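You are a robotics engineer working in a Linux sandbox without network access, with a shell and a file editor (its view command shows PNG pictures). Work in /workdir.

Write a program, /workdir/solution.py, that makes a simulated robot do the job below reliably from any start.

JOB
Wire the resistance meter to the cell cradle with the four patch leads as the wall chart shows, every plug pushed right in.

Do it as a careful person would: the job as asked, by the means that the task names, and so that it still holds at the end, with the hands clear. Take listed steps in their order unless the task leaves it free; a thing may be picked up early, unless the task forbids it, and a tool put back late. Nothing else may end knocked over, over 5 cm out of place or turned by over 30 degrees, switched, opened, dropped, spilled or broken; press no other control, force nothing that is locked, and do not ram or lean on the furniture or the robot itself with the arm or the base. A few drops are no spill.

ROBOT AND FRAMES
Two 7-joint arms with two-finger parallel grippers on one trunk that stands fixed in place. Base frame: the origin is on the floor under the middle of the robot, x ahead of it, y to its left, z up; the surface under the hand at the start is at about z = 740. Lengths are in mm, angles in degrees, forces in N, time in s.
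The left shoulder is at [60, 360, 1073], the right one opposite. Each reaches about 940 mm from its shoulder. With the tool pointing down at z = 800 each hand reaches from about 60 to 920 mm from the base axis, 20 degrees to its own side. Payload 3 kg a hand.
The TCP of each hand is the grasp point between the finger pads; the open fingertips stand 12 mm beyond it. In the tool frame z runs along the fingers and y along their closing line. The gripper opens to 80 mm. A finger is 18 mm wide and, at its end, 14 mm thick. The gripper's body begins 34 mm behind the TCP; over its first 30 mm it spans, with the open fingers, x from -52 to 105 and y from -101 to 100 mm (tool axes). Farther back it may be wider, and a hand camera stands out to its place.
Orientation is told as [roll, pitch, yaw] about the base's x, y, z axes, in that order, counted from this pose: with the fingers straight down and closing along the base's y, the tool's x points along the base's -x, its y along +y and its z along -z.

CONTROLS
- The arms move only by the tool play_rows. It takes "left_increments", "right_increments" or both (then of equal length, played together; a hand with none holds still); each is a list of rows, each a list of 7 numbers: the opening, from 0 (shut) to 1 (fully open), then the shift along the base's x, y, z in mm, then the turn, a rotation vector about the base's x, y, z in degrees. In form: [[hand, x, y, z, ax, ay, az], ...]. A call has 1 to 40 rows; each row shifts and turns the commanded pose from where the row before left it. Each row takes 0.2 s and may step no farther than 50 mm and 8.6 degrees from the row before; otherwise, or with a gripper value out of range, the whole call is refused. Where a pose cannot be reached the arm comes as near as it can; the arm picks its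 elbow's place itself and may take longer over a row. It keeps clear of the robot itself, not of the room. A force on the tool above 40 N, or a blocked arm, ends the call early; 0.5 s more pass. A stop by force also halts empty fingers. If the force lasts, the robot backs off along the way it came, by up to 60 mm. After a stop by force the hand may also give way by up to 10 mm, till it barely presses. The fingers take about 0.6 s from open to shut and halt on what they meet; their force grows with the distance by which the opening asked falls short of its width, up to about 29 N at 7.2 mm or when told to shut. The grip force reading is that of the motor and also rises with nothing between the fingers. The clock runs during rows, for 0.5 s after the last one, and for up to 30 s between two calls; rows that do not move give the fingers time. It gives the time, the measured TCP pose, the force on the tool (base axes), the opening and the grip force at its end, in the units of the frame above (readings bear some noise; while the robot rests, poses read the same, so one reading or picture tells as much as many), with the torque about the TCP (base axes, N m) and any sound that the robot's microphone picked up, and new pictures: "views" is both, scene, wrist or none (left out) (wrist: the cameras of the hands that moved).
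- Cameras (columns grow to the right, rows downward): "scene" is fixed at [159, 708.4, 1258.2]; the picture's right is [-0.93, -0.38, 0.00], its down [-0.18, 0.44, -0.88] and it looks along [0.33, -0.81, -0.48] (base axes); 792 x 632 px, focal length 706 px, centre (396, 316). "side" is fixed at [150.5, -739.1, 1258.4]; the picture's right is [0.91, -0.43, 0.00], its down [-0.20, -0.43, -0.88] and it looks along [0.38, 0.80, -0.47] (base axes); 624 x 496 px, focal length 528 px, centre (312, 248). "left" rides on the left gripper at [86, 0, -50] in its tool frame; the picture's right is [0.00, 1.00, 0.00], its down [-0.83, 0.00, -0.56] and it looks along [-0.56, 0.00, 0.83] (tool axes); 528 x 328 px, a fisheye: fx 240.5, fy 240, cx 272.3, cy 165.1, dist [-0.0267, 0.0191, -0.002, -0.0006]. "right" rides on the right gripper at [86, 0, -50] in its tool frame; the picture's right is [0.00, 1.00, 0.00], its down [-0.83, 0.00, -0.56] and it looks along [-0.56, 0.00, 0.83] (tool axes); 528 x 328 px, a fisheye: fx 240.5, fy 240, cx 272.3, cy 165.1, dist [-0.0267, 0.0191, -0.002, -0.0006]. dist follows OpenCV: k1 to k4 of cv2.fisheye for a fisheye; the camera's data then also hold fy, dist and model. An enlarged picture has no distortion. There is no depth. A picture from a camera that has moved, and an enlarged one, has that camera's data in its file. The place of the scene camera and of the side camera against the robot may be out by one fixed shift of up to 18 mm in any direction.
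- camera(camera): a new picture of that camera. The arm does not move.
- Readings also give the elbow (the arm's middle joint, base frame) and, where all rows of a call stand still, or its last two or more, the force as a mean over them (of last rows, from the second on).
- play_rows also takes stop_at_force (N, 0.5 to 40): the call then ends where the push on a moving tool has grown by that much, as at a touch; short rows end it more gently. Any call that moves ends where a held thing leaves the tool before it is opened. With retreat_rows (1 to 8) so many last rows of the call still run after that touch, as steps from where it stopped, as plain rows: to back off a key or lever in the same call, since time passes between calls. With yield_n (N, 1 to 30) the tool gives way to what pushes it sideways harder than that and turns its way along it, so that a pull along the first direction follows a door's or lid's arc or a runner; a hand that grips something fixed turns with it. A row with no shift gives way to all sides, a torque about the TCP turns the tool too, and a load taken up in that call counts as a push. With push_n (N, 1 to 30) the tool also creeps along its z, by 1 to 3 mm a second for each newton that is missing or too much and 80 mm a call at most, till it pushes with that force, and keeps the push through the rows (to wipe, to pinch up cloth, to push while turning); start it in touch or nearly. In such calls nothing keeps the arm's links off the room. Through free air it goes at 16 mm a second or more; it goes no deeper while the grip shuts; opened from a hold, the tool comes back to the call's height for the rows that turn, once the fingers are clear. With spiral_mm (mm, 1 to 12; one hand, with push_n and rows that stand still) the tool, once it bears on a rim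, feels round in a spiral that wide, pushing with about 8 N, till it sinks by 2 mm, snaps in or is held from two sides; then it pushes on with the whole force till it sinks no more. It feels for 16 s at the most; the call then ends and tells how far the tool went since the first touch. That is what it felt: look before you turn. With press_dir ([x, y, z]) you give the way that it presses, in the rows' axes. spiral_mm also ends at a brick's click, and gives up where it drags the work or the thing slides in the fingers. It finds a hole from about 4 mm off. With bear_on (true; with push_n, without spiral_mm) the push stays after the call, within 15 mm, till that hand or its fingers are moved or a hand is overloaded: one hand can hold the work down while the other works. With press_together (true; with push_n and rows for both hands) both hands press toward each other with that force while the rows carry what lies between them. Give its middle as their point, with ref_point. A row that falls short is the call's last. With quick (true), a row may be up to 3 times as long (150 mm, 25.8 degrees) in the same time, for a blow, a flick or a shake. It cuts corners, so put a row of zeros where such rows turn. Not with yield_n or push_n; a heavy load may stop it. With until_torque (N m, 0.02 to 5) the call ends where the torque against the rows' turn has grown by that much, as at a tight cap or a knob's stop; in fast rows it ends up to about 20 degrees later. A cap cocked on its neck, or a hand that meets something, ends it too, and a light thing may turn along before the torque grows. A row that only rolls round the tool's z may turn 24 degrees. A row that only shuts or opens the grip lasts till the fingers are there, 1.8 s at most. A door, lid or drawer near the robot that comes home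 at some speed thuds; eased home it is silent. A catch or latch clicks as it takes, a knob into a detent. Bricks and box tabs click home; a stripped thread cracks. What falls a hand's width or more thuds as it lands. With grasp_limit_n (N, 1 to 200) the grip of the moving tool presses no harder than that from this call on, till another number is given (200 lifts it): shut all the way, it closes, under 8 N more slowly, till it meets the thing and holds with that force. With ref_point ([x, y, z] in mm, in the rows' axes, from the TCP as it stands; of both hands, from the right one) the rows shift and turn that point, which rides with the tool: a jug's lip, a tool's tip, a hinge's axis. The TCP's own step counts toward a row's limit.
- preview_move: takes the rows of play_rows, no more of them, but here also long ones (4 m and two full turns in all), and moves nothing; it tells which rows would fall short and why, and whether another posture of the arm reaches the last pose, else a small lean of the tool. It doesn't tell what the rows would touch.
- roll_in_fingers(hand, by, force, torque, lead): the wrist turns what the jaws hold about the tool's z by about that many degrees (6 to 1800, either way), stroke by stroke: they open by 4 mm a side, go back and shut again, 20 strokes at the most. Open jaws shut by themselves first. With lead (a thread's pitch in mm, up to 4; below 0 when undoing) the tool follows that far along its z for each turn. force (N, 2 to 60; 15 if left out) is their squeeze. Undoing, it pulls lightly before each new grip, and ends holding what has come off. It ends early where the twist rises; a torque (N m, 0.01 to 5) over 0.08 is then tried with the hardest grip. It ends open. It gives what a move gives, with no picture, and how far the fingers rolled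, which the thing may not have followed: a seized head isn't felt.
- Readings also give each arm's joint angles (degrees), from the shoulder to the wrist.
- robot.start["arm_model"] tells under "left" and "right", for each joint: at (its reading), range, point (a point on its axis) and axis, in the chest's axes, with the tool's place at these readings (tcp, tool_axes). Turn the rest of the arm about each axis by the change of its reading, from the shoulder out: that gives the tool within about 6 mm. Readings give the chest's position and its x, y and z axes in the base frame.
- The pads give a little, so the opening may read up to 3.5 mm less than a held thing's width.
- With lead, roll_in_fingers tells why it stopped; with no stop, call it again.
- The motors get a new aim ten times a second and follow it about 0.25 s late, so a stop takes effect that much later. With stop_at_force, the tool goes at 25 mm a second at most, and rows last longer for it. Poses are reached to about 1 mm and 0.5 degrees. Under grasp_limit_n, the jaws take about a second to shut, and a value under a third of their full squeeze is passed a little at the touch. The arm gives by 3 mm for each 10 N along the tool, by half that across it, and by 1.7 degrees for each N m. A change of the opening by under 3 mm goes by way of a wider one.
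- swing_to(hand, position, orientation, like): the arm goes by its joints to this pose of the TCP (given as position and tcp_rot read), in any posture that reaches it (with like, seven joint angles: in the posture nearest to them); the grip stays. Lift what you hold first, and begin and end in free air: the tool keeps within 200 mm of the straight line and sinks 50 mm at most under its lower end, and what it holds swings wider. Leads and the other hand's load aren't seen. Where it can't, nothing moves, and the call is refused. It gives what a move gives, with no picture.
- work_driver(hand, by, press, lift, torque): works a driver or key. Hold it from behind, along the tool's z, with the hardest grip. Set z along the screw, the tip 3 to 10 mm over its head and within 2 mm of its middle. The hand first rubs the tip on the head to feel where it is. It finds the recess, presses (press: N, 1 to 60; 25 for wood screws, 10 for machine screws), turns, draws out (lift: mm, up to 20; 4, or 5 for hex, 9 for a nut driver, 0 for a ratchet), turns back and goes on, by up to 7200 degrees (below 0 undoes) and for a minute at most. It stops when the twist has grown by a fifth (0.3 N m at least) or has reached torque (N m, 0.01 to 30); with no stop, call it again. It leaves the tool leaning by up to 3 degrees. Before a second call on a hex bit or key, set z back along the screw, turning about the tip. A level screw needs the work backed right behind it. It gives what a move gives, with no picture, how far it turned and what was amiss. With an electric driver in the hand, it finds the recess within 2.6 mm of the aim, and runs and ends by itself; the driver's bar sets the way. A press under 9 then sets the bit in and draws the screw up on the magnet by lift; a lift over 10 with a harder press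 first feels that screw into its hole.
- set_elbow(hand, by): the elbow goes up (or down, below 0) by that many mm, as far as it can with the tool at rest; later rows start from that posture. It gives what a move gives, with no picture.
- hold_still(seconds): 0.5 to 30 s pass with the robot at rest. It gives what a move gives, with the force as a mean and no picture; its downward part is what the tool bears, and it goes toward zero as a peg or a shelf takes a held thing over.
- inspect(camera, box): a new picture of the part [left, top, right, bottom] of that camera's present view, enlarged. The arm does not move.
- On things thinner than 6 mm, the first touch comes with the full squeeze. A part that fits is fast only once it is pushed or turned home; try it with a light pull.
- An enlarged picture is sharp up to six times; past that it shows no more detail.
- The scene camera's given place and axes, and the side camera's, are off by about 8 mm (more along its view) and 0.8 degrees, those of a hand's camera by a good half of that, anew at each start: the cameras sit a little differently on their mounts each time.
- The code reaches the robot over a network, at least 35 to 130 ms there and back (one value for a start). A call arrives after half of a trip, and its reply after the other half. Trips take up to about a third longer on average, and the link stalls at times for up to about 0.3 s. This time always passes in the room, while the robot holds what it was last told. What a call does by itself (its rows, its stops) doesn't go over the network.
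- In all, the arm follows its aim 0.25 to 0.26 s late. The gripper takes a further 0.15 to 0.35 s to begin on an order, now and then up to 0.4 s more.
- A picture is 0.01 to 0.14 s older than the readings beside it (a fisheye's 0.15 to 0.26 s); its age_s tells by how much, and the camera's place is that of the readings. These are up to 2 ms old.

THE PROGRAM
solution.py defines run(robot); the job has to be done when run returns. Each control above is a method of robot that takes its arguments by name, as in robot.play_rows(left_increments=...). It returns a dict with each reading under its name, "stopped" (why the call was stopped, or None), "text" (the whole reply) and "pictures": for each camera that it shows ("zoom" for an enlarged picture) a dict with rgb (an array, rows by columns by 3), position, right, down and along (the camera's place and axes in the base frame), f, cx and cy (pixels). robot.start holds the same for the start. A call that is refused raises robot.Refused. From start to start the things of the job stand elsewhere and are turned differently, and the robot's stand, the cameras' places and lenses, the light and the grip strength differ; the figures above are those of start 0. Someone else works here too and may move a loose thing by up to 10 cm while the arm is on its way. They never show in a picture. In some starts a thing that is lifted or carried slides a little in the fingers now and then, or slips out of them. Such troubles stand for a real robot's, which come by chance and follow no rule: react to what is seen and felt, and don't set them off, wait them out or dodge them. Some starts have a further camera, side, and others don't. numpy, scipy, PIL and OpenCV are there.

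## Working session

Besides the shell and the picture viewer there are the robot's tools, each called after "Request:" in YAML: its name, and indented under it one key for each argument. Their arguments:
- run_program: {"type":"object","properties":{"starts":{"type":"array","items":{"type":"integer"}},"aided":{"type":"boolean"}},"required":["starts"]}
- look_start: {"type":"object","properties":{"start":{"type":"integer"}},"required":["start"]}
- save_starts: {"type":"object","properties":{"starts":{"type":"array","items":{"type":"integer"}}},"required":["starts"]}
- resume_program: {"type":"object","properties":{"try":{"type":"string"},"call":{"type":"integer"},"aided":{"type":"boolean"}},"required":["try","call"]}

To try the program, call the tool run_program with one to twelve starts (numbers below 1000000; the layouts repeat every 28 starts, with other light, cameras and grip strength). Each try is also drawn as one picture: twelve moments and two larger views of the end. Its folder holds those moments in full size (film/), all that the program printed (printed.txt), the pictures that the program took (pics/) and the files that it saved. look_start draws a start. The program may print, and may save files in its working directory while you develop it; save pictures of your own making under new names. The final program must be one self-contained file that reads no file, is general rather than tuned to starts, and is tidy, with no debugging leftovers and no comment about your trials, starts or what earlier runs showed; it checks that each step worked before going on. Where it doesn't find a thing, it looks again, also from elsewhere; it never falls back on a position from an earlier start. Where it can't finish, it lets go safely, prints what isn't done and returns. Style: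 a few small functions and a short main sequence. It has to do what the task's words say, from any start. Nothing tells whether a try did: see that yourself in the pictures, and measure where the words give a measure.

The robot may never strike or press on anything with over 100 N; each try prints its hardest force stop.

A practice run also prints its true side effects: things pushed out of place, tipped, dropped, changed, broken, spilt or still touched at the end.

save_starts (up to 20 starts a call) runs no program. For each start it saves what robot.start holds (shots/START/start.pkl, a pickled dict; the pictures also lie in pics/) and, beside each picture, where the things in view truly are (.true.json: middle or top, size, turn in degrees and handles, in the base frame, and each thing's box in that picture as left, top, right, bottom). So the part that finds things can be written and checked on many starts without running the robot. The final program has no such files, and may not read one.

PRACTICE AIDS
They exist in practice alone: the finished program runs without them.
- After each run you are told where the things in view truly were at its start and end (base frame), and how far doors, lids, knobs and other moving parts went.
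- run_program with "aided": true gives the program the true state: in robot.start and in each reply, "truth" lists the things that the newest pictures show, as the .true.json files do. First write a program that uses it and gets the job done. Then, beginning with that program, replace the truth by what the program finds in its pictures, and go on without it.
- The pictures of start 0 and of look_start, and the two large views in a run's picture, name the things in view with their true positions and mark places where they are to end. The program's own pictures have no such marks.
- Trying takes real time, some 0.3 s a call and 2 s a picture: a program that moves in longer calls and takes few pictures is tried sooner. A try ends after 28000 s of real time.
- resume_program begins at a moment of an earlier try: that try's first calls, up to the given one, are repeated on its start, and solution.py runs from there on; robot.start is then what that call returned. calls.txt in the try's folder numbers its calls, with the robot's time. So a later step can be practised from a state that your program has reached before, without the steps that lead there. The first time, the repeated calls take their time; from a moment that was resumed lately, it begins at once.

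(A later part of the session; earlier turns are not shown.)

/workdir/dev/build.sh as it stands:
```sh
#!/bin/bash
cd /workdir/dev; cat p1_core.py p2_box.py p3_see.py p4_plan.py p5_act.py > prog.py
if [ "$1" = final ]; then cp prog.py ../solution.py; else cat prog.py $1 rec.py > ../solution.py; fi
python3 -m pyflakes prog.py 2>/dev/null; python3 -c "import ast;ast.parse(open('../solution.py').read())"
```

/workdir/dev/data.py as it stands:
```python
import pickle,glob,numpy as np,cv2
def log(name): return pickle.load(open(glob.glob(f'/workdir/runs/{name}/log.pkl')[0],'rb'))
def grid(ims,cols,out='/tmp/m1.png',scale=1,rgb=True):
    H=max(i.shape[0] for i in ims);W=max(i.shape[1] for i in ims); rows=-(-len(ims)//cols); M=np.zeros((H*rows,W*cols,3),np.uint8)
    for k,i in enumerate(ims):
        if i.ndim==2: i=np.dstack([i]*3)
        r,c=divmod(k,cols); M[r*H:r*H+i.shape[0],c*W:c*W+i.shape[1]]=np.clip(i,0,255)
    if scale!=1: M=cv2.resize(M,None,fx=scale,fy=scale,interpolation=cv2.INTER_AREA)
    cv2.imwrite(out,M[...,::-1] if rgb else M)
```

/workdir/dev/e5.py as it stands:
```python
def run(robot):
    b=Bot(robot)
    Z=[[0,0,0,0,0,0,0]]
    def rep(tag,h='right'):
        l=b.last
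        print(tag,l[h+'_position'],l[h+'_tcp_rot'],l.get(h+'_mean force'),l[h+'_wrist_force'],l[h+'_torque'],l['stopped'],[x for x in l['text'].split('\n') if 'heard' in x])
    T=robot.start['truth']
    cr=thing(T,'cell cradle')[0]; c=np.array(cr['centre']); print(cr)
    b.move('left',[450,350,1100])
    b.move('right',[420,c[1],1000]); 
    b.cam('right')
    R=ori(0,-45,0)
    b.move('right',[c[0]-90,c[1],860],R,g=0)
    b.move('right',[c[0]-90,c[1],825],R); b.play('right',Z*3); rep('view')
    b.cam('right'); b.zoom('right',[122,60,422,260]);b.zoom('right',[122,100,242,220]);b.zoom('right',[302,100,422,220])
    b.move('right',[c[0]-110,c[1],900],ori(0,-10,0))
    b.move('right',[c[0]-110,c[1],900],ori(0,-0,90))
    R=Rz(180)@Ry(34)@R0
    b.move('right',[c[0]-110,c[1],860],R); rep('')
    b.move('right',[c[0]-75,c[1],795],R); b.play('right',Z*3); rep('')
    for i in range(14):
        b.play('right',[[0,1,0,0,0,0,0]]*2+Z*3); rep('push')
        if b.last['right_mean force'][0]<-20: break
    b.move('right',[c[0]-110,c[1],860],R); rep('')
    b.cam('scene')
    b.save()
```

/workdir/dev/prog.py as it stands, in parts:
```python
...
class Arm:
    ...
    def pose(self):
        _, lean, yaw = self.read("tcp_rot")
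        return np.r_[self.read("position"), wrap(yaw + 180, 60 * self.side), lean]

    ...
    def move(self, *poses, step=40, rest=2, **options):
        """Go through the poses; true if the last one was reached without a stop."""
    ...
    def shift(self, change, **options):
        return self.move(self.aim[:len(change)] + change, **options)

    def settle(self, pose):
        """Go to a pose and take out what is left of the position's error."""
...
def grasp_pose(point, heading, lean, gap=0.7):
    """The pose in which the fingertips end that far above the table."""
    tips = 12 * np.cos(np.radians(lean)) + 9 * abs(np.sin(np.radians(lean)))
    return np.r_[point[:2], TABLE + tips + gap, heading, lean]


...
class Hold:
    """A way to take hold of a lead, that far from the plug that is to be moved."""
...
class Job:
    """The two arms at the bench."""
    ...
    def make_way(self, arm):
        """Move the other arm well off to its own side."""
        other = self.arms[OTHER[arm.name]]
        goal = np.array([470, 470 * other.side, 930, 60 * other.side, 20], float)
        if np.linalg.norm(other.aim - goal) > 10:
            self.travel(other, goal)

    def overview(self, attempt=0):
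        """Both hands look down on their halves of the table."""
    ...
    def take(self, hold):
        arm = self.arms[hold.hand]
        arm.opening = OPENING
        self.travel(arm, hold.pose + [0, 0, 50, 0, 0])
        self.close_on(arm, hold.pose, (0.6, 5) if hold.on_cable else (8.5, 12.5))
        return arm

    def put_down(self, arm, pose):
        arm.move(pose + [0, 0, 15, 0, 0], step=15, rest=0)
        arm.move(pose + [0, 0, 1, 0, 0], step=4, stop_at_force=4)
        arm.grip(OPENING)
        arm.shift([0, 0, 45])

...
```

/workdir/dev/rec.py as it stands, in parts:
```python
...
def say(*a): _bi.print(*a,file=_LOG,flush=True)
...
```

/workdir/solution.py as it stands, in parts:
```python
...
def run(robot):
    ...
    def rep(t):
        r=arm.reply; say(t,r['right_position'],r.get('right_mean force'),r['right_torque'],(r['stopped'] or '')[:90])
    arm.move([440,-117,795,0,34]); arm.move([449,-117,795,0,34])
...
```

```bash
cd /workdir/runs; grep -v '^#' 013_start2/log.txt
```

```text
l34 z795 [451.5, -116.9, 793.2] [0.04, 0.16, -0.17] [0.04, 0.0, 0.02] 
l34 z795 [452.0, -116.5, 793.5] [-8.56, -1.98, 1.27] [-0.02, 0.01, -0.09] 
l34 z795 [452.0, -116.5, 793.5] [-14.52, -1.65, 1.88] [-0.03, 0.02, -0.09] 
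l34 z795 [456.7, -116.1, 793.7] [-13.43, -2.23, 1.51] [-0.04, 0.04, -0.13] 
l34 z770 [456.5, -117.0, 770.1] [-7.47, -2.92, 3.41] [-0.07, -0.03, -0.13] 
l34 z770 [456.6, -117.0, 770.2] [-13.45, -2.87, 4.73] [-0.06, 0.0, -0.21] 
l34 z770 [457.2, -116.3, 770.6] None [0.01, 0.02, 0.02] stopped in row 4 (right hand): the force on the tool passed its limit at 40 N (the reading
l34 z770 [457.3, -116.2, 770.6] [-6.65, -2.02, 1.01] [0.01, 0.03, -0.11] 
l55 z790 [456.4, -117.1, 789.4] [-9.31, 0.03, 1.92] [-0.04, -0.05, -0.11] 
l55 z790 [457.5, -117.0, 788.5] None [-0.01, -0.02, 0.0] stopped in row 4 (right hand): the force on the tool passed its limit at 40 N (the reading
l55 z790 [457.5, -116.9, 788.6] [-7.6, -0.88, -1.31] [0.04, 0.05, -0.11] 
l55 z790 [457.6, -116.9, 788.6] [-12.42, -1.47, 2.36] [-0.02, -0.01, -0.14] 
l55 z790 [458.5, -116.8, 789.2] None [-0.01, 0.01, -0.01] stopped in row 3 (right hand): the force on the tool passed its limit at 40 N (the reading
```

```bash
cd /workdir/dev; cat > x1.py <<'E'

def run(robot):
    import random
    job=Job(robot); robot.job=job; arm=job.arms['right']
    T=robot.start['truth']; c=[t for t in T if t['name']=='cell cradle'][0]; fx,y=c['centre'][0]-50,c['centre'][1]
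    job.arms['left'].move([470,470,1000,60,20])
    arm.move([fx-70,y,1000,0,34]); arm.move([fx-50,y,830,0,34])
    V=[('A',34,795,0,1,0,{}),('B',34,795,0,4,0,{}),('C',34,770,60,1,0,{}),('D',55,770,0,1,.2,{}),('E',34,795,60,2,0,{}),('F',34,785,0,0,0,dict(push_n=18,press_dir=[1,0,0])),('G',34,780,0,2,0,dict(yield_n=2)),('H',34,780,0,.4,0,{})]
    random.shuffle(V); x=fx-30
    for name,lean,z,op,step,up,opt in V[:4]:
        arm.opening=op; arm.move([x,y,z,0,lean]); arm.shift([30,0,0],step=2,stop_at_force=4); x0=arm.pose[0]; out=[]
        for k in range(4):
            try:
                if step: arm.shift([x0+14-arm.aim[0],0,up*12],step=step,rest=0,**opt)
                else: arm.move(arm.aim,rest=12,**opt)
            except robot.Refused as e: out.append(str(e)[:200]); break
            out.append((round(arm.pose[0]-x0,1),'STOP' if arm.reply['stopped'] else '',arm.reply['right_wrist_force']))
            if arm.pose[0]-x0>7: break
        say('@',name,out); arm.aim=arm.pose; arm.shift([-15,0,0]); x=arm.aim[0]
E
./build.sh x1.py
```

```text
(no output)
```

Request:
run_program:
  starts: [17,45,73,8,36]
  aided: true

```text
start 17: the program ran to its end; ended at 43 s after 19 calls; force stops 0; side effects: none; picture: runs/014_start17/film.png
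truly, at the start (base frame, mm): red patch lead middle [421.0, 86.0, 742.0]; red banana plug middle [442.0, 344.0, 746.0], turned -5.0 degrees; red banana plug middle [396.0, -172.0, 746.0], turned -5.0 degrees; yellow patch lead middle [355.0, 120.0, 742.0]; yellow banana plug middle [397.0, 373.0, 746.0], turned -9.0 degrees; yellow banana plug middle [320.0, -133.0, 746.0], turned -1.0 degrees; blue patch lead middle [468.0, -62.0, 743.0]; blue banana plug middle [400.0, 183.0, 746.0], turned 27.0 degrees; blue banana plug middle [499.0, -318.0, 746.0], turned 6.0 degrees; black patch lead middle [309.0, -1.0, 744.0]; black banana plug middle [338.0, 249.0, 746.0], turned -1.0 degrees; black banana plug middle [306.0, -248.0, 746.0], turned 17.0 degrees; cell cradle middle [493.0, -127.0, 795.0], turned -90.0 degrees; resistance meter middle [535.0, 120.0, 797.0], turned -90.0 degrees; blue relay middle [513.0, -393.0, 773.0], turned -90.0 degrees; blue relay middle [463.0, -393.0, 773.0], turned -90.0 degrees
truly, at the end (base frame, mm): red patch lead middle [421.0, 86.0, 742.0]; red banana plug middle [442.0, 344.0, 746.0], turned -5.0 degrees; red banana plug middle [396.0, -172.0, 746.0], turned -5.0 degrees; yellow patch lead middle [355.0, 120.0, 742.0]; yellow banana plug middle [397.0, 373.0, 746.0], turned -9.0 degrees; yellow banana plug middle [320.0, -133.0, 746.0], turned -1.0 degrees; blue patch lead middle [481.0, -63.0, 743.0]; blue banana plug middle [404.0, 179.0, 746.0], turned 25.0 degrees; blue banana plug middle [499.0, -319.0, 746.0], turned -1.0 degrees; black patch lead middle [309.0, -1.0, 744.0]; black banana plug middle [338.0, 249.0, 746.0], turned -1.0 degrees; black banana plug middle [306.0, -248.0, 746.0], turned 17.0 degrees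; cell cradle middle [528.0, -127.0, 795.0], turned -90.0 degrees; resistance meter middle [535.0, 120.0, 797.0], turned -90.0 degrees; blue relay middle [463.0, -393.0, 773.0], turned -90.0 degrees; red blade fuse middle [420.0, -393.0, 765.0], turned -90.0 degrees

start 45: the program ran to its end; ended at 44 s after 20 calls; force stops 0; side effects: none; picture: runs/014_start45/film.png
truly, at the start (base frame, mm): red patch lead middle [421.0, 86.0, 742.0]; red banana plug middle [442.0, 344.0, 746.0], turned -5.0 degrees; red banana plug middle [396.0, -172.0, 746.0], turned -5.0 degrees; yellow patch lead middle [355.0, 120.0, 742.0]; yellow banana plug middle [397.0, 373.0, 746.0], turned -9.0 degrees; yellow banana plug middle [320.0, -133.0, 746.0], turned -1.0 degrees; blue patch lead middle [468.0, -62.0, 743.0]; blue banana plug middle [400.0, 183.0, 746.0], turned 27.0 degrees; blue banana plug middle [499.0, -318.0, 746.0], turned 6.0 degrees; black patch lead middle [309.0, -1.0, 744.0]; black banana plug middle [338.0, 249.0, 746.0], turned -1.0 degrees; black banana plug middle [306.0, -248.0, 746.0], turned 17.0 degrees; resistance meter middle [535.0, 120.0, 797.0], turned -90.0 degrees; cell cradle middle [493.0, -127.0, 795.0], turned -90.0 degrees; blue relay middle [513.0, -393.0, 773.0], turned -90.0 degrees
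truly, at the end (base frame, mm): red patch lead middle [421.0, 86.0, 742.0]; red banana plug middle [442.0, 344.0, 746.0], turned -5.0 degrees; red banana plug middle [396.0, -172.0, 746.0], turned -5.0 degrees; yellow patch lead middle [355.0, 120.0, 742.0]; yellow banana plug middle [397.0, 373.0, 746.0], turned -9.0 degrees; yellow banana plug middle [320.0, -133.0, 746.0], turned -1.0 degrees; blue patch lead middle [484.0, -64.0, 743.0]; blue banana plug middle [404.0, 177.0, 746.0], turned 25.0 degrees; blue banana plug middle [499.0, -319.0, 746.0], turned -3.0 degrees; black patch lead middle [309.0, -1.0, 744.0]; black banana plug middle [338.0, 249.0, 746.0], turned -1.0 degrees; black banana plug middle [306.0, -248.0, 746.0], turned 17.0 degrees; cell cradle middle [533.0, -128.0, 795.0], turned -90.0 degrees; resistance meter middle [535.0, 120.0, 797.0], turned -90.0 degrees; blue relay middle [463.0, -393.0, 773.0], turned -90.0 degrees; red blade fuse middle [420.0, -393.0, 765.0], turned -90.0 degrees

start 73: the program ran to its end; ended at 44 s after 22 calls; force stops 0; side effects: none; picture: runs/014_start73/film.png
truly, at the start (base frame, mm): red patch lead middle [421.0, 86.0, 742.0]; red banana plug middle [442.0, 344.0, 746.0], turned -5.0 degrees; red banana plug middle [396.0, -172.0, 746.0], turned -5.0 degrees; yellow patch lead middle [355.0, 120.0, 742.0]; yellow banana plug middle [397.0, 373.0, 746.0], turned -9.0 degrees; yellow banana plug middle [320.0, -133.0, 746.0], turned -1.0 degrees; blue patch lead middle [468.0, -62.0, 743.0]; blue banana plug middle [400.0, 183.0, 746.0], turned 27.0 degrees; blue banana plug middle [499.0, -318.0, 746.0], turned 6.0 degrees; black patch lead middle [309.0, -1.0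, 744.0]; black banana plug middle [338.0, 249.0, 746.0], turned -1.0 degrees; black banana plug middle [306.0, -248.0, 746.0], turned 17.0 degrees; resistance meter middle [535.0, 120.0, 797.0], turned -90.0 degrees; cell cradle middle [493.0, -127.0, 795.0], turned -90.0 degrees; blue relay middle [513.0, -393.0, 773.0], turned -90.0 degrees; blue relay middle [463.0, -393.0, 773.0], turned -90.0 degrees
truly, at the end (base frame, mm): red patch lead middle [421.0, 86.0, 742.0]; red banana plug middle [442.0, 344.0, 746.0], turned -5.0 degrees; red banana plug middle [396.0, -172.0, 746.0], turned -5.0 degrees; yellow patch lead middle [355.0, 120.0, 742.0]; yellow banana plug middle [397.0, 373.0, 746.0], turned -9.0 degrees; yellow banana plug middle [320.0, -133.0, 746.0], turned -1.0 degrees; blue patch lead middle [480.0, -62.0, 743.0]; blue banana plug middle [403.0, 180.0, 746.0], turned 26.0 degrees; blue banana plug middle [499.0, -319.0, 746.0], turned 1.0 degrees; black patch lead middle [309.0, -1.0, 744.0]; black banana plug middle [338.0, 249.0, 746.0], turned -1.0 degrees; black banana plug middle [306.0, -248.0, 746.0], turned 17.0 degrees; cell cradle middle [526.0, -126.0, 795.0], turned -90.0 degrees; resistance meter middle [535.0, 120.0, 797.0], turned -90.0 degrees; blue relay middle [463.0, -393.0, 773.0], turned -90.0 degrees; red blade fuse middle [420.0, -393.0, 765.0], turned -90.0 degrees

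start 8: the program ran to its end; ended at 45 s after 22 calls; force stops 2, the hardest at 44 N; side effects: none; picture: runs/014_start8/film.png
truly, at the start (base frame, mm): red patch lead middle [400.0, 70.0, 742.0]; red banana plug middle [416.0, 328.0, 746.0], turned -4.0 degrees; red banana plug middle [380.0, -189.0, 746.0], turned -4.0 degrees; yellow patch lead middle [281.0, 56.0, 742.0]; yellow banana plug middle [283.0, 314.0, 746.0], turned -1.0 degrees; yellow banana plug middle [275.0, -204.0, 746.0], turned -1.0 degrees; blue patch lead middle [467.0, -24.0, 742.0]; blue banana plug middle [433.0, 232.0, 746.0], turned 7.0 degrees; blue banana plug middle [496.0, -281.0, 746.0], turned 14.0 degrees; black patch lead middle [349.0, -38.0, 742.0]; black banana plug middle [342.0, 220.0, 746.0], turned 1.0 degrees; black banana plug middle [352.0, -297.0, 746.0], turned 1.0 degrees; cell cradle middle [502.0, -118.0, 795.0], turned -81.0 degrees; resistance meter middle [535.0, 120.0, 797.0], turned -90.0 degrees; blue relay middle [513.0, -393.0, 773.0], turned -90.0 degrees; blue relay middle [463.0, -393.0, 773.0], turned -90.0 degrees
truly, at the end (base frame, mm): red patch lead middle [400.0, 70.0, 742.0]; red banana plug middle [416.0, 328.0, 746.0], turned -4.0 degrees; red banana plug middle [380.0, -189.0, 746.0], turned -4.0 degrees; yellow patch lead middle [281.0, 56.0, 742.0]; yellow banana plug middle [283.0, 314.0, 746.0], turned -1.0 degrees; yellow banana plug middle [275.0, -204.0, 746.0], turned -1.0 degrees; blue patch lead middle [484.0, -23.0, 742.0]; blue banana plug middle [433.0, 231.0, 746.0], turned 7.0 degrees; blue banana plug middle [494.0, -277.0, 746.0], turned -13.0 degrees; black patch lead middle [349.0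, -38.0, 742.0]; black banana plug middle [342.0, 220.0, 746.0], turned 1.0 degrees; black banana plug middle [352.0, -297.0, 746.0], turned 1.0 degrees; cell cradle middle [536.0, -118.0, 795.0], turned -90.0 degrees; resistance meter middle [535.0, 120.0, 797.0], turned -90.0 degrees; blue relay middle [463.0, -393.0, 773.0], turned -90.0 degrees; red blade fuse middle [420.0, -393.0, 765.0], turned -90.0 degrees

start 36: the program ran to its end; ended at 53 s after 22 calls; force stops 1, the hardest at 42 N; side effects: none; picture: runs/014_start36/film.png
truly, at the start (base frame, mm): red patch lead middle [400.0, 70.0, 742.0]; red banana plug middle [416.0, 328.0, 746.0], turned -4.0 degrees; red banana plug middle [380.0, -189.0, 746.0], turned -4.0 degrees; yellow patch lead middle [281.0, 56.0, 742.0]; yellow banana plug middle [283.0, 314.0, 746.0], turned -1.0 degrees; yellow banana plug middle [275.0, -204.0, 746.0], turned -1.0 degrees; blue patch lead middle [467.0, -24.0, 742.0]; blue banana plug middle [433.0, 232.0, 746.0], turned 7.0 degrees; blue banana plug middle [496.0, -281.0, 746.0], turned 14.0 degrees; black patch lead middle [349.0, -38.0, 742.0]; black banana plug middle [342.0, 220.0, 746.0], turned 1.0 degrees; black banana plug middle [352.0, -297.0, 746.0], turned 1.0 degrees; resistance meter middle [535.0, 120.0, 797.0], turned -90.0 degrees; cell cradle middle [502.0, -118.0, 795.0], turned -81.0 degrees; blue relay middle [513.0, -393.0, 773.0], turned -90.0 degrees; blue relay middle [463.0, -393.0, 773.0], turned -90.0 degrees
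truly, at the end (base frame, mm): red patch lead middle [400.0, 70.0, 742.0]; red banana plug middle [416.0, 328.0, 746.0], turned -4.0 degrees; red banana plug middle [380.0, -189.0, 746.0], turned -4.0 degrees; yellow patch lead middle [281.0, 56.0, 742.0]; yellow banana plug middle [283.0, 314.0, 746.0], turned -1.0 degrees; yellow banana plug middle [275.0, -204.0, 746.0], turned -1.0 degrees; blue patch lead middle [484.0, -23.0, 742.0]; blue banana plug middle [433.0, 230.0, 746.0], turned 6.0 degrees; blue banana plug middle [493.0, -278.0, 746.0], turned -13.0 degrees; black patch lead middle [349.0, -38.0, 742.0]; black banana plug middle [342.0, 220.0, 746.0], turned 1.0 degrees; black banana plug middle [352.0, -297.0, 746.0], turned 1.0 degrees; cell cradle middle [536.0, -118.0, 795.0], turned -90.0 degrees; resistance meter middle [535.0, 120.0, 797.0], turned -90.0 degrees; blue relay middle [463.0, -393.0, 773.0], turned -90.0 degrees; red blade fuse middle [420.0, -393.0, 765.0], turned -90.0 degrees
```

```bash
cd /workdir/runs; grep '^@' 014_*/log.txt | sed 's/np.float64//g; s/log.txt//' | cut -c1-220
```

```text
014_start17/:@ E [((9.4), '', [-10.4, 0.1, 0.1])]
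014_start17/:@ G [((9.8), '', [-10.1, 0.2, 1.2])]
014_start17/:@ H [((8.4), '', [-13.4, 0.6, -0.3])]
014_start17/:@ B [((9.4), '', [-11.2, -0.2, 0.6])]
014_start36/:@ H [((7.3), '', [-12.0, 1.6, 3.1])]
014_start36/:@ E [((9.1), '', [-10.2, 3.4, 2.5])]
014_start36/:@ F [((17.7), '', [-11.3, 1.2, 1.1])]
014_start36/:@ D [((4.4), '', [-18.8, 2.6, -3.8]), ((4.5), '', [-37.9, 1.8, -3.7]), ((4.4), 'STOP', [-3.9, 1.6, 1.8]), ((4.5), '', [-22.6, -3.1, 0.5])]
014_start45/:@ A [((9.2), '', [-12.0, -0.1, 1.0])]
014_start45/:@ C [((5.9), '', [-14.3, 0.2, 0.5]), ((14.6), '', [-14.1, -0.5, 0.4])]
014_start45/:@ E [((8.6), '', [-12.0, 0.3, -0.5])]
014_start45/:@ G [((8.7), '', [-11.9, 0.3, -0.4])]
014_start73/:@ G [((9.5), '', [-8.5, 0.4, -0.3])]
014_start73/:@ A [((6.6), '', [-17.2, 0.0, -0.4]), ((6.6), '', [-14.7, -0.6, -0.1]), ((6.7), '', [-15.3, -0.5, 0.0]), ((6.7), '', [-15.1, 0.2, -0.8])]
014_start73/:@ D [((9.0), '', [-7.6, 1.0, -3.2])]
014_start73/:@ B [((8.8), '', [-11.5, -0.4, 0.1])]
014_start8/:@ F [((18.3), '', [-11.9, 1.9, 0.2])]
014_start8/:@ E [((9.1), '', [-10.2, 3.6, 0.6])]
014_start8/:@ D [((7.8), '', [-10.4, 3.1, -3.4])]
014_start8/:@ G [((3.3), '', [-20.6, -0.9, 0.5]), ((3.5), 'STOP', [-5.0, -0.6, 0.8]), ((3.8), '', [-25.8, -3.5, 1.6]), ((3.9), 'STOP', [-4.4, -0.2, 1.3])]
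```

```bash
cd /workdir/dev; cat > x1.py <<'E'

def run(robot):
    job=Job(robot); robot.job=job; arm=job.arms['right']; arm.opening=0
    def rep(t):
        r=arm.reply; say(t,r['right_position'],r.get('right_mean force'),r['right_torque'],(r['stopped'] or '')[:90])
    arm.move([440,-117,780,0,34]); arm.move([448,-117,780,0,34])
    for i in range(5):
        arm.move(arm.aim,rest=8,push_n=19,press_dir=[1,0,0]); arm.aim=arm.pose; rep('F')
    say(arm.reply['text'][:900])
    arm.shift([-25,0,0])
    robot.camera(camera='right')
E
./build.sh x1.py
```

```text
(no output)
```

Request:
resume_program:
  try: "011_start2"
  call: 38

```text
start 2: the program ran to its end; ended at 79 s after 9 calls; force stops 0; side effects: none; picture: runs/015_start2/film.png
truly, at the start (base frame, mm): red patch lead middle [354.0, 74.0, 742.0]; red banana plug middle [304.0, 327.0, 746.0], turned -1.0 degrees; red banana plug middle [380.0, -178.0, 746.0], turned -14.0 degrees; yellow patch lead middle [294.0, -15.0, 742.0]; yellow banana plug middle [296.0, 243.0, 746.0], turned 0.0 degrees; yellow banana plug middle [289.0, -275.0, 746.0], turned -1.0 degrees; blue patch lead middle [431.0, -47.0, 742.0]; blue banana plug middle [443.0, 212.0, 746.0], turned -3.0 degrees; blue banana plug middle [415.0, -306.0, 746.0], turned -3.0 degrees; black patch lead middle [335.0, 63.0, 744.0]; black banana plug middle [378.0, 316.0, 746.0], turned -5.0 degrees; black banana plug middle [265.0, -186.0, 746.0], turned 163.0 degrees; cell cradle middle [516.0, -117.0, 795.0], turned -90.0 degrees; resistance meter middle [535.0, 120.0, 797.0], turned -90.0 degrees; blue relay middle [513.0, -393.0, 773.0], turned -90.0 degrees; blue relay middle [463.0, -393.0, 773.0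], turned -90.0 degrees
truly, at the end (base frame, mm): red patch lead middle [354.0, 74.0, 742.0]; red banana plug middle [304.0, 327.0, 746.0], turned -1.0 degrees; red banana plug middle [380.0, -178.0, 746.0], turned -14.0 degrees; yellow patch lead middle [294.0, -15.0, 742.0]; yellow banana plug middle [296.0, 243.0, 746.0], turned 0.0 degrees; yellow banana plug middle [289.0, -275.0, 746.0], turned -1.0 degrees; blue patch lead middle [431.0, -47.0, 742.0]; blue banana plug middle [443.0, 212.0, 746.0], turned -3.0 degrees; blue banana plug middle [415.0, -306.0, 746.0], turned -3.0 degrees; black patch lead middle [335.0, 63.0, 744.0]; black banana plug middle [378.0, 316.0, 746.0], turned -5.0 degrees; black banana plug middle [265.0, -186.0, 746.0], turned 163.0 degrees; cell cradle middle [536.0, -117.0, 795.0], turned -90.0 degrees; resistance meter middle [535.0, 120.0, 797.0], turned -90.0 degrees; blue relay middle [463.0, -393.0, 773.0], turned -90.0 degrees; red blade fuse middle [420.0, -393.0, 765.0], turned -90.0 degrees
```

```bash
cd /workdir/runs; grep -v '^#' 015_start2/log.txt | cut -c1-250
```

```text
F [463.0, -115.0, 779.0] [-11.03, -0.43, 0.6] [-0.03, 0.04, -0.04] 
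F [471.4, -115.0, 778.9] [-14.14, -0.07, 0.28] [0.01, 0.12, -0.07] 
F [471.4, -115.0, 778.9] [-19.06, 0.55, 0.27] [0.01, 0.13, -0.04] 
F [471.4, -115.0, 778.9] [-19.06, 0.6, 0.04] [-0.01, 0.13, -0.04] 
F [471.4, -115.0, 778.9] [-19.0, 0.56, 0.3] [0.0, 0.1, -0.05] 
t: 77.8
left_position: [469.8, 470.0, 932.0]
left_tcp_rot: [-0.1, 20.0, -119.9]
left_wrist_force: [-0.3, 0.3, -0.3]
left_mean force: [-0.11, -0.08, 0.03]
left_torque: [0.02, 0.0, 0.01]
left_finger_gap: 80.1
left_finger_force: 0.1
left_joint angles: [4.8, -10.6, -20.4, 156.6, -44.6, 25.5, -96.3]
left_elbow: [80.7, 388.5, 1399.7]
right_position: [471.4, -115.0, 778.9]
right_tcp_rot: [0.0, 33.3, -179.5]
right_wrist_force: [-18.9, 1.2, 0.1]
right_mean force: [-19.0, 0.56, 0.3]
right_torque: [0.0, 0.1, -0.05]
right_finger_gap: 0.0
right_finger_force: 33.8
right_joint angles: [3.3, 26.3, 24.6, 137.9, -121.4, 26.7, -40.1]
right_elbow: [266.2, -311.6, 1322.3]
right joints allow a turn about the tool's z of: [200.0, -240.0]
chest position: [-0.4, 0.1, 1073.1]
chest axes: [[1.0, 0.0, 0.0004], [0.0, 1.0, 0.0], [-0.0004, 0.0, 1.0]]
```

```bash
cd /workdir/dev; cat > x1.py <<'E'

def run(robot):
    job=Job(robot); robot.job=job; arm=job.arms['right']; arm.opening=0
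    def rep(t):
        r=arm.reply; say('@',t,'t',r['t'],r['right_position'],r['right_tcp_rot'],r.get('right_mean force'),r['right_finger_gap'],(r['stopped'] or '')[:150],[x for x in r['text'].split('\n') if ':' not in x[:26] or 'heard' in x or 'felt' in x])
    def plug():
        r=robot.inspect(camera='right',box=[197,165,347,315]); p=arm.pose[:3]
        t=min([t for t in r['truth'] if 'plug' in t['name']],key=lambda t:np.linalg.norm(np.array(t['centre'])-p)); say('@   plug',np.round(np.array(t['centre'])-p,1),t['tilt'],t['yaw'])
    for (dy,dz),opt in [((0,0),dict(spiral_mm=5)),((2,2),dict(spiral_mm=5)),((0,-4),dict(spiral_mm=5)),((0,4),dict(spiral_mm=5)),((-4,0),dict(spiral_mm=5)),((1.5,1.5),dict(yield_n=1.5)),((0,-2),dict(yield_n=1.5)),((2,0),{})]:
        arm.settle(np.array([494,-162+dy,795+dz,0,34.])); rep(f'ready {dy} {dz} {opt}')
        try: arm.move(arm.aim,rest=3 if 'spiral_mm' in opt else 25,push_n=15,press_dir=[1,0,0],**opt)
        except robot.Refused as e: say('@',e); continue
        arm.aim=arm.pose; rep('  push')
        arm.shift([488-arm.aim[0],0,0],step=3); plug()
E
./build.sh x1.py
```

```text
(no output)
```

Request:
resume_program:
  try: "011_start0"
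  call: 75
  aided: true

```text
start 0: the program ran to its end; ended at 247 s after 50 calls; force stops 0; side effects: kw blue lead b is still touched; picture: runs/016_start0/film.png
truly, at the start (base frame, mm): red patch lead middle [390.0, 22.0, 742.0]; red banana plug middle [343.0, 276.0, 746.0], turned 10.0 degrees; red banana plug middle [433.0, -234.0, 746.0], turned 10.0 degrees; yellow patch lead middle [340.0, -73.0, 742.0]; yellow banana plug middle [325.0, 185.0, 746.0], turned 3.0 degrees; yellow banana plug middle [351.0, -332.0, 746.0], turned 3.0 degrees; blue patch lead middle [477.0, 42.0, 744.0]; blue banana plug middle [466.0, 298.0, 746.0], turned 2.0 degrees; blue banana plug middle [470.0, -216.0, 746.0], turned -1.0 degrees; black patch lead middle [456.0, -55.0, 742.0]; black banana plug middle [458.0, 199.0, 746.0], turned -3.0 degrees; black banana plug middle [440.0, -311.0, 746.0], turned -8.0 degrees; resistance meter middle [585.0, 70.0, 797.0], turned -90.0 degrees; cell cradle middle [585.0, -180.0, 795.0], turned -90.0 degrees; blue relay middle [563.0, -443.0, 773.0], turned -90.0 degrees; blue relay middle [513.0, -443.0, 773.0], turned -90.0 degrees
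truly, at the end (base frame, mm): red patch lead middle [390.0, 21.0, 742.0]; red banana plug middle [343.0, 276.0, 746.0], turned 10.0 degrees; red banana plug middle [433.0, -234.0, 746.0], turned 10.0 degrees; yellow patch lead middle [340.0, -73.0, 742.0]; yellow banana plug middle [325.0, 185.0, 746.0], turned 3.0 degrees; yellow banana plug middle [351.0, -332.0, 746.0], turned 3.0 degrees; blue patch lead middle [395.0, 26.0, 751.0]; blue banana plug middle [374.0, 278.0, 746.0], turned -14.0 degrees; blue banana plug middle [503.0, -161.0, 784.0], turned -96.0 degrees; black patch lead middle [458.0, -55.0, 742.0]; black banana plug middle [458.0, 201.0, 746.0], turned 3.0 degrees; black banana plug middle [440.0, -311.0, 746.0], turned -7.0 degrees; cell cradle middle [585.0, -180.0, 795.0], turned -90.0 degrees; resistance meter middle [585.0, 70.0, 797.0], turned -90.0 degrees; blue relay middle [513.0, -443.0, 773.0], turned -90.0 degrees; red blade fuse middle [470.0, -443.0, 765.0], turned -90.0 degrees
```

```bash
cd /workdir/runs; grep '^@' 016_start0/log.txt | cut -c1-420; tail -3 016_start0/log.txt | cut -c1-200
```

```text
@ ready 0 0 {'spiral_mm': 5} t 147.7 [494.2, -161.1, 795.4] [0.0, 34.1, 180.0] [0.14, 0.2, -0.13] 10.5  ["right joints allow a turn about the tool's z of: [210.0, -230.0]"]
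@   push t 155.4 [515.4, -162.2, 795.4] [-0.5, 34.0, 179.7] [-5.98, 0.11, -0.63] 10.5 stopped in row 4 (right hand): it sank and bears again, or is held from two sides; the commanded pose is now the measured one ["right joints allow a turn about the tool's z of: [210.0, -230.0]", 'the right tool went since the first touch: [6.3, -0.6, 1.0]', 'heard: snap', 'stopped in row 4 (right hand): it sank and bears again, or i
@   plug [  9.    0.6 -10.2] 90 -89.0
@ ready 2 2 {'spiral_mm': 5} t 163.3 [494.2, -160.5, 797.4] [-0.5, 34.0, 179.7] [-0.12, -0.25, -0.39] 10.5  ["right joints allow a turn about the tool's z of: [210.0, -230.0]"]
@   push t 168.2 [515.7, -161.7, 795.9] [-0.1, 32.6, 179.6] [-6.11, -0.96, 0.1] 10.5 stopped in row 4 (right hand): it sank and bears again, or is held from two sides; the commanded pose is now the measured one ["right joints allow a turn about the tool's z of: [210.0, -220.0]", 'the right tool went since the first touch: [15.7, -2.1, -0.8]', 'heard: snap', 'stopped in row 4 (right hand): it sank and bears again, or 
@   plug [  8.5  -0.6 -10.8] 89 -86.0
@ ready 0 -4 {'spiral_mm': 5} t 172.4 [493.9, -162.1, 791.4] [-0.2, 34.0, -179.9] [0.4, -0.01, -0.33] 10.5  ["right joints allow a turn about the tool's z of: [210.0, -230.0]"]
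@   push t 178.5 [516.1, -161.8, 794.9] [-0.2, 31.7, 179.9] [-6.8, -0.45, 0.47] 10.5 stopped in row 4 (right hand): it sank and bears again, or is held from two sides; the commanded pose is now the measured one ["right joints allow a turn about the tool's z of: [210.0, -220.0]", 'the right tool went since the first touch: [16.2, -0.4, 3.7]', 'heard: snap', 'stopped in row 4 (right hand): it sank and bears again, or i
@   plug [ 7.9  0.2 -9.7] 91 -93.0
@ ready 0 4 {'spiral_mm': 5} t 185.0 [494.2, -162.3, 798.8] [-0.3, 34.2, 179.9] [-0.19, 0.27, -0.12] 10.5  ["right joints allow a turn about the tool's z of: [210.0, -230.0]"]
@   push t 193.4 [516.0, -161.5, 795.0] [0.7, 31.9, -179.9] [-7.31, -0.3, 0.29] 10.5 stopped in row 4 (right hand): it sank and bears again, or is held from two sides; the commanded pose is now the measured one ["right joints allow a turn about the tool's z of: [210.0, -220.0]", 'the right tool went since the first touch: [16.1, -0.2, -4.0]', 'heard: snap', 'stopped in row 4 (right hand): it sank and bears again, or 
@   plug [  7.9  -0.1 -10.7] 91 -93.0
@ ready -4 0 {'spiral_mm': 5} t 201.2 [493.8, -165.8, 794.8] [0.8, 33.9, -179.8] [0.22, 0.09, 0.05] 10.5  ["right joints allow a turn about the tool's z of: [210.0, -230.0]"]
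@   push t 207.1 [515.9, -161.9, 794.9] [0.3, 32.0, -179.5] [-6.78, 0.63, 0.49] 10.5 stopped in row 4 (right hand): it sank and bears again, or is held from two sides; the commanded pose is now the measured one ["right joints allow a turn about the tool's z of: [210.0, -220.0]", 'the right tool went since the first touch: [16.0, 3.7, 0.0]', 'heard: snap', 'stopped in row 4 (right hand): it sank and bears again, or is
@   plug [  7.8  -0.6 -10.5] 91 -93.0
@ ready 1.5 1.5 {'yield_n': 1.5} t 214.8 [494.4, -160.7, 796.5] [0.4, 34.0, -179.9] [0.04, 0.21, -0.41] 10.5  ["right joints allow a turn about the tool's z of: [210.0, -230.0]"]
@   push t 220.6 [501.0, -159.6, 797.3] [0.2, 32.2, -179.6] [-14.0, 0.09, 0.23] 10.5  ["right joints allow a turn about the tool's z of: [210.0, -230.0]"]
@   plug [  8.4   0.1 -10. ] 92 -96.0
@ ready 0 -2 {'yield_n': 1.5} t 227.3 [494.5, -161.3, 794.0] [0.2, 34.6, 179.4] [-0.39, 0.14, 0.05] 10.5  ["right joints allow a turn about the tool's z of: [210.0, -230.0]"]
@   push t 233.1 [516.5, -161.2, 794.8] [0.3, 31.9, 179.7] [-11.79, -0.38, 0.91] 10.5  ["right joints allow a turn about the tool's z of: [210.0, -220.0]", 'heard: snap']
@   plug [  8.1  -0.2 -10.3] 91 -93.0
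@ ready 2 0 {} t 238.4 [493.8, -160.0, 795.1] [0.3, 34.4, 179.7] [-0.14, 0.08, -0.13] 10.5  ["right joints allow a turn about the tool's z of: [210.0, -230.0]"]
@   push t 244.2 [516.1, -161.2, 794.4] [0.4, 33.6, 179.7] [-11.36, -3.3, 0.36] 10.5  ["right joints allow a turn about the tool's z of: [210.0, -230.0]", 'heard: snap']
@   plug [  8.3  -0.6 -10.6] 91 -96.0
#49 t247 r [494.7,-160.4,794.6] h-0 l34 F[0,0,0] g10.5 q[11,22,11,138,-127,20,-35]  ['heard: pop'] 
#50 pic right plug
@   plug [  8.3  -0.6 -10.6] 91 -96.0
```

```bash
cd /workdir/dev; cat > x1.py <<'E'

def run(robot):
    job=Job(robot); robot.job=job; arm=job.arms['left']; B=job.bench
    B.boxes['left'].middle=np.array([535,70,785.]); B.boxes['right'].middle=np.array([535,-180,785.]); B.front,B.left,B.right=302,478,-414
    def rep(t):
        r=robot.camera(camera='scene'); p=arm.pose
        say('@',t,np.round(p).astype(int),[(q['name'][:3],*map(int,q['centre']),int(q['yaw']),q['tilt']) for q in r['truth'] if 'plug' in q['name'] and (q['name'][:3]=='blu' or t=='end')])
    job.make_way(arm)
    job.take(Hold('left',grasp_pose(np.array([466,296.]),92,15,3.5),527,0,False))
    arm.shift([0,0,35],step=15,rest=0); rep('lifted')
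    arm.move([430,200,950,90,15],[370,-40,1100,90,15],step=25); rep('')
    for z in (1140,1170,1190,1210,1225):
        arm.move([370,-40,z,90,15],step=10); rep('')
    for y,z in ((60,1180),(180,1090),(290,960),(350,850),(380,775)):
        arm.move([370,y,z,90,15],step=15); rep('')
    job.put_down(arm,grasp_pose(np.array([370,385.]),90,15,3.5)); job.overview(); rep('end')
E
./build.sh x1.py
```

```text
(no output)
```

Request:
resume_program:
  try: "011_start0"
  call: 4
  aided: true

```text
start 0: the program ran to its end; ended at 67 s after 40 calls; force stops 0; side effects: none; picture: runs/017_start0/film.png
truly, at the start (base frame, mm): red patch lead middle [390.0, 22.0, 742.0]; red banana plug middle [343.0, 276.0, 746.0], turned 10.0 degrees; red banana plug middle [433.0, -234.0, 746.0], turned 10.0 degrees; yellow patch lead middle [340.0, -73.0, 742.0]; yellow banana plug middle [325.0, 185.0, 746.0], turned 3.0 degrees; yellow banana plug middle [351.0, -332.0, 746.0], turned 3.0 degrees; blue patch lead middle [477.0, 42.0, 744.0]; blue banana plug middle [466.0, 298.0, 746.0], turned 2.0 degrees; blue banana plug middle [470.0, -216.0, 746.0], turned -1.0 degrees; black patch lead middle [456.0, -55.0, 742.0]; black banana plug middle [458.0, 199.0, 746.0], turned -3.0 degrees; black banana plug middle [440.0, -311.0, 746.0], turned -8.0 degrees; resistance meter middle [585.0, 70.0, 797.0], turned -90.0 degrees; cell cradle middle [585.0, -180.0, 795.0], turned -90.0 degrees; blue relay middle [563.0, -443.0, 773.0], turned -90.0 degrees; blue relay middle [513.0, -443.0, 773.0], turned -90.0 degrees
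truly, at the end (base frame, mm): red patch lead middle [390.0, 22.0, 742.0]; red banana plug middle [343.0, 276.0, 746.0], turned 10.0 degrees; red banana plug middle [433.0, -234.0, 746.0], turned 10.0 degrees; yellow patch lead middle [340.0, -73.0, 742.0]; yellow banana plug middle [325.0, 185.0, 746.0], turned 3.0 degrees; yellow banana plug middle [351.0, -332.0, 746.0], turned 3.0 degrees; blue patch lead middle [407.0, 127.0, 743.0]; blue banana plug middle [370.0, 384.0, 746.0], turned 0.0 degrees; blue banana plug middle [449.0, -131.0, 746.0], turned 7.0 degrees; black patch lead middle [456.0, -55.0, 742.0]; black banana plug middle [458.0, 200.0, 746.0], turned -3.0 degrees; black banana plug middle [440.0, -311.0, 746.0], turned -7.0 degrees; cell cradle middle [585.0, -180.0, 795.0], turned -90.0 degrees; resistance meter middle [585.0, 70.0, 797.0], turned -90.0 degrees; orange blade fuse middle [433.0, -443.0, 765.0], turned -90.0 degrees; red blade fuse middle [470.0, -443.0, 765.0], turned -90.0 degrees
```

```bash
cd /workdir/runs; grep '^@' 017_start0/log.txt | cut -c1-300; grep -m3 "grip<" 017_start0/log.txt; cd ../dev; python3 - <<'E'
from data import *
L=log('017_start0'); S=[i['pic']['rgb'][:,200:700] for i in L if i['cam']=='scene']
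grid([S[k] for k in (1,3,6,8,9,12)],3,scale=.75)
E
```

```text
@ lifted [466 296 793  92  15] [('blu', 466, 297, 782, 2, 90), ('blu', 470, -216, 746, -1, 90)]
@  [ 371  -39 1099   90   15] [('blu', 371, -38, 1088, -1, 90), ('blu', 471, -218, 746, -141, 90)]
@  [ 371  -40 1140   90   15] [('blu', 371, -38, 1128, -1, 90), ('blu', 472, -217, 746, -140, 90)]
@  [ 370  -40 1169   90   15] [('blu', 371, -38, 1158, -1, 90), ('blu', 473, -219, 749, -115, 74)]
@  [ 371  -40 1190   90   15] [('blu', 371, -38, 1178, -1, 90), ('blu', 467, -213, 753, -88, 64)]
@  [ 370  -40 1210   90   15] [('blu', 371, -38, 1199, -1, 90), ('blu', 469, -214, 759, -72, 46)]
@  [ 371  -40 1224   90   15] [('blu', 371, -38, 1213, -1, 90), ('blu', 455, -199, 762, -68, 35)]
@  [ 372   60 1181   90   15] [('blu', 372, 62, 1170, -1, 90), ('blu', 450, -178, 754, -56, 60)]
@  [ 370  180 1091   90   15] [('blu', 370, 182, 1079, -1, 90), ('blu', 450, -170, 749, -33, 75)]
@  [371 290 961  90  15] [('blu', 371, 292, 949, 0, 90), ('blu', 447, -156, 746, 10, 90)]
@  [371 350 850  90  15] [('blu', 371, 352, 839, -1, 90), ('blu', 447, -155, 746, 6, 89)]
@  [370 382 775  90  15] [('blu', 370, 383, 764, 0, 90), ('blu', 449, -129, 746, 7, 90)]
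@ end [ 405  201 1002    0   20] [('red', 343, 276, 746, 10, 90), ('red', 433, -234, 746, 10, 90), ('yel', 325, 185, 746, 3, 90), ('yel', 351, -332, 746, 3, 90), ('blu', 370, 384, 746, 0, 89), ('blu', 449, -131, 746, 7, 90), ('bla', 458, 200, 746, -3, 90), ('bla', 440, -311, 746, -7, 90)]
#7 t25 l [466.6,296.0,757.5] h92 l15 F[0,0,0] g10.5 q[8,22,0,145,-46,21,-35] grip<close_on<take  
#34 t58 l [370.5,386.4,759.3] h90 l15 F[0,0,0] g21.5 q[-8,16,-3,159,-79,14,-22] grip<put_down  
```

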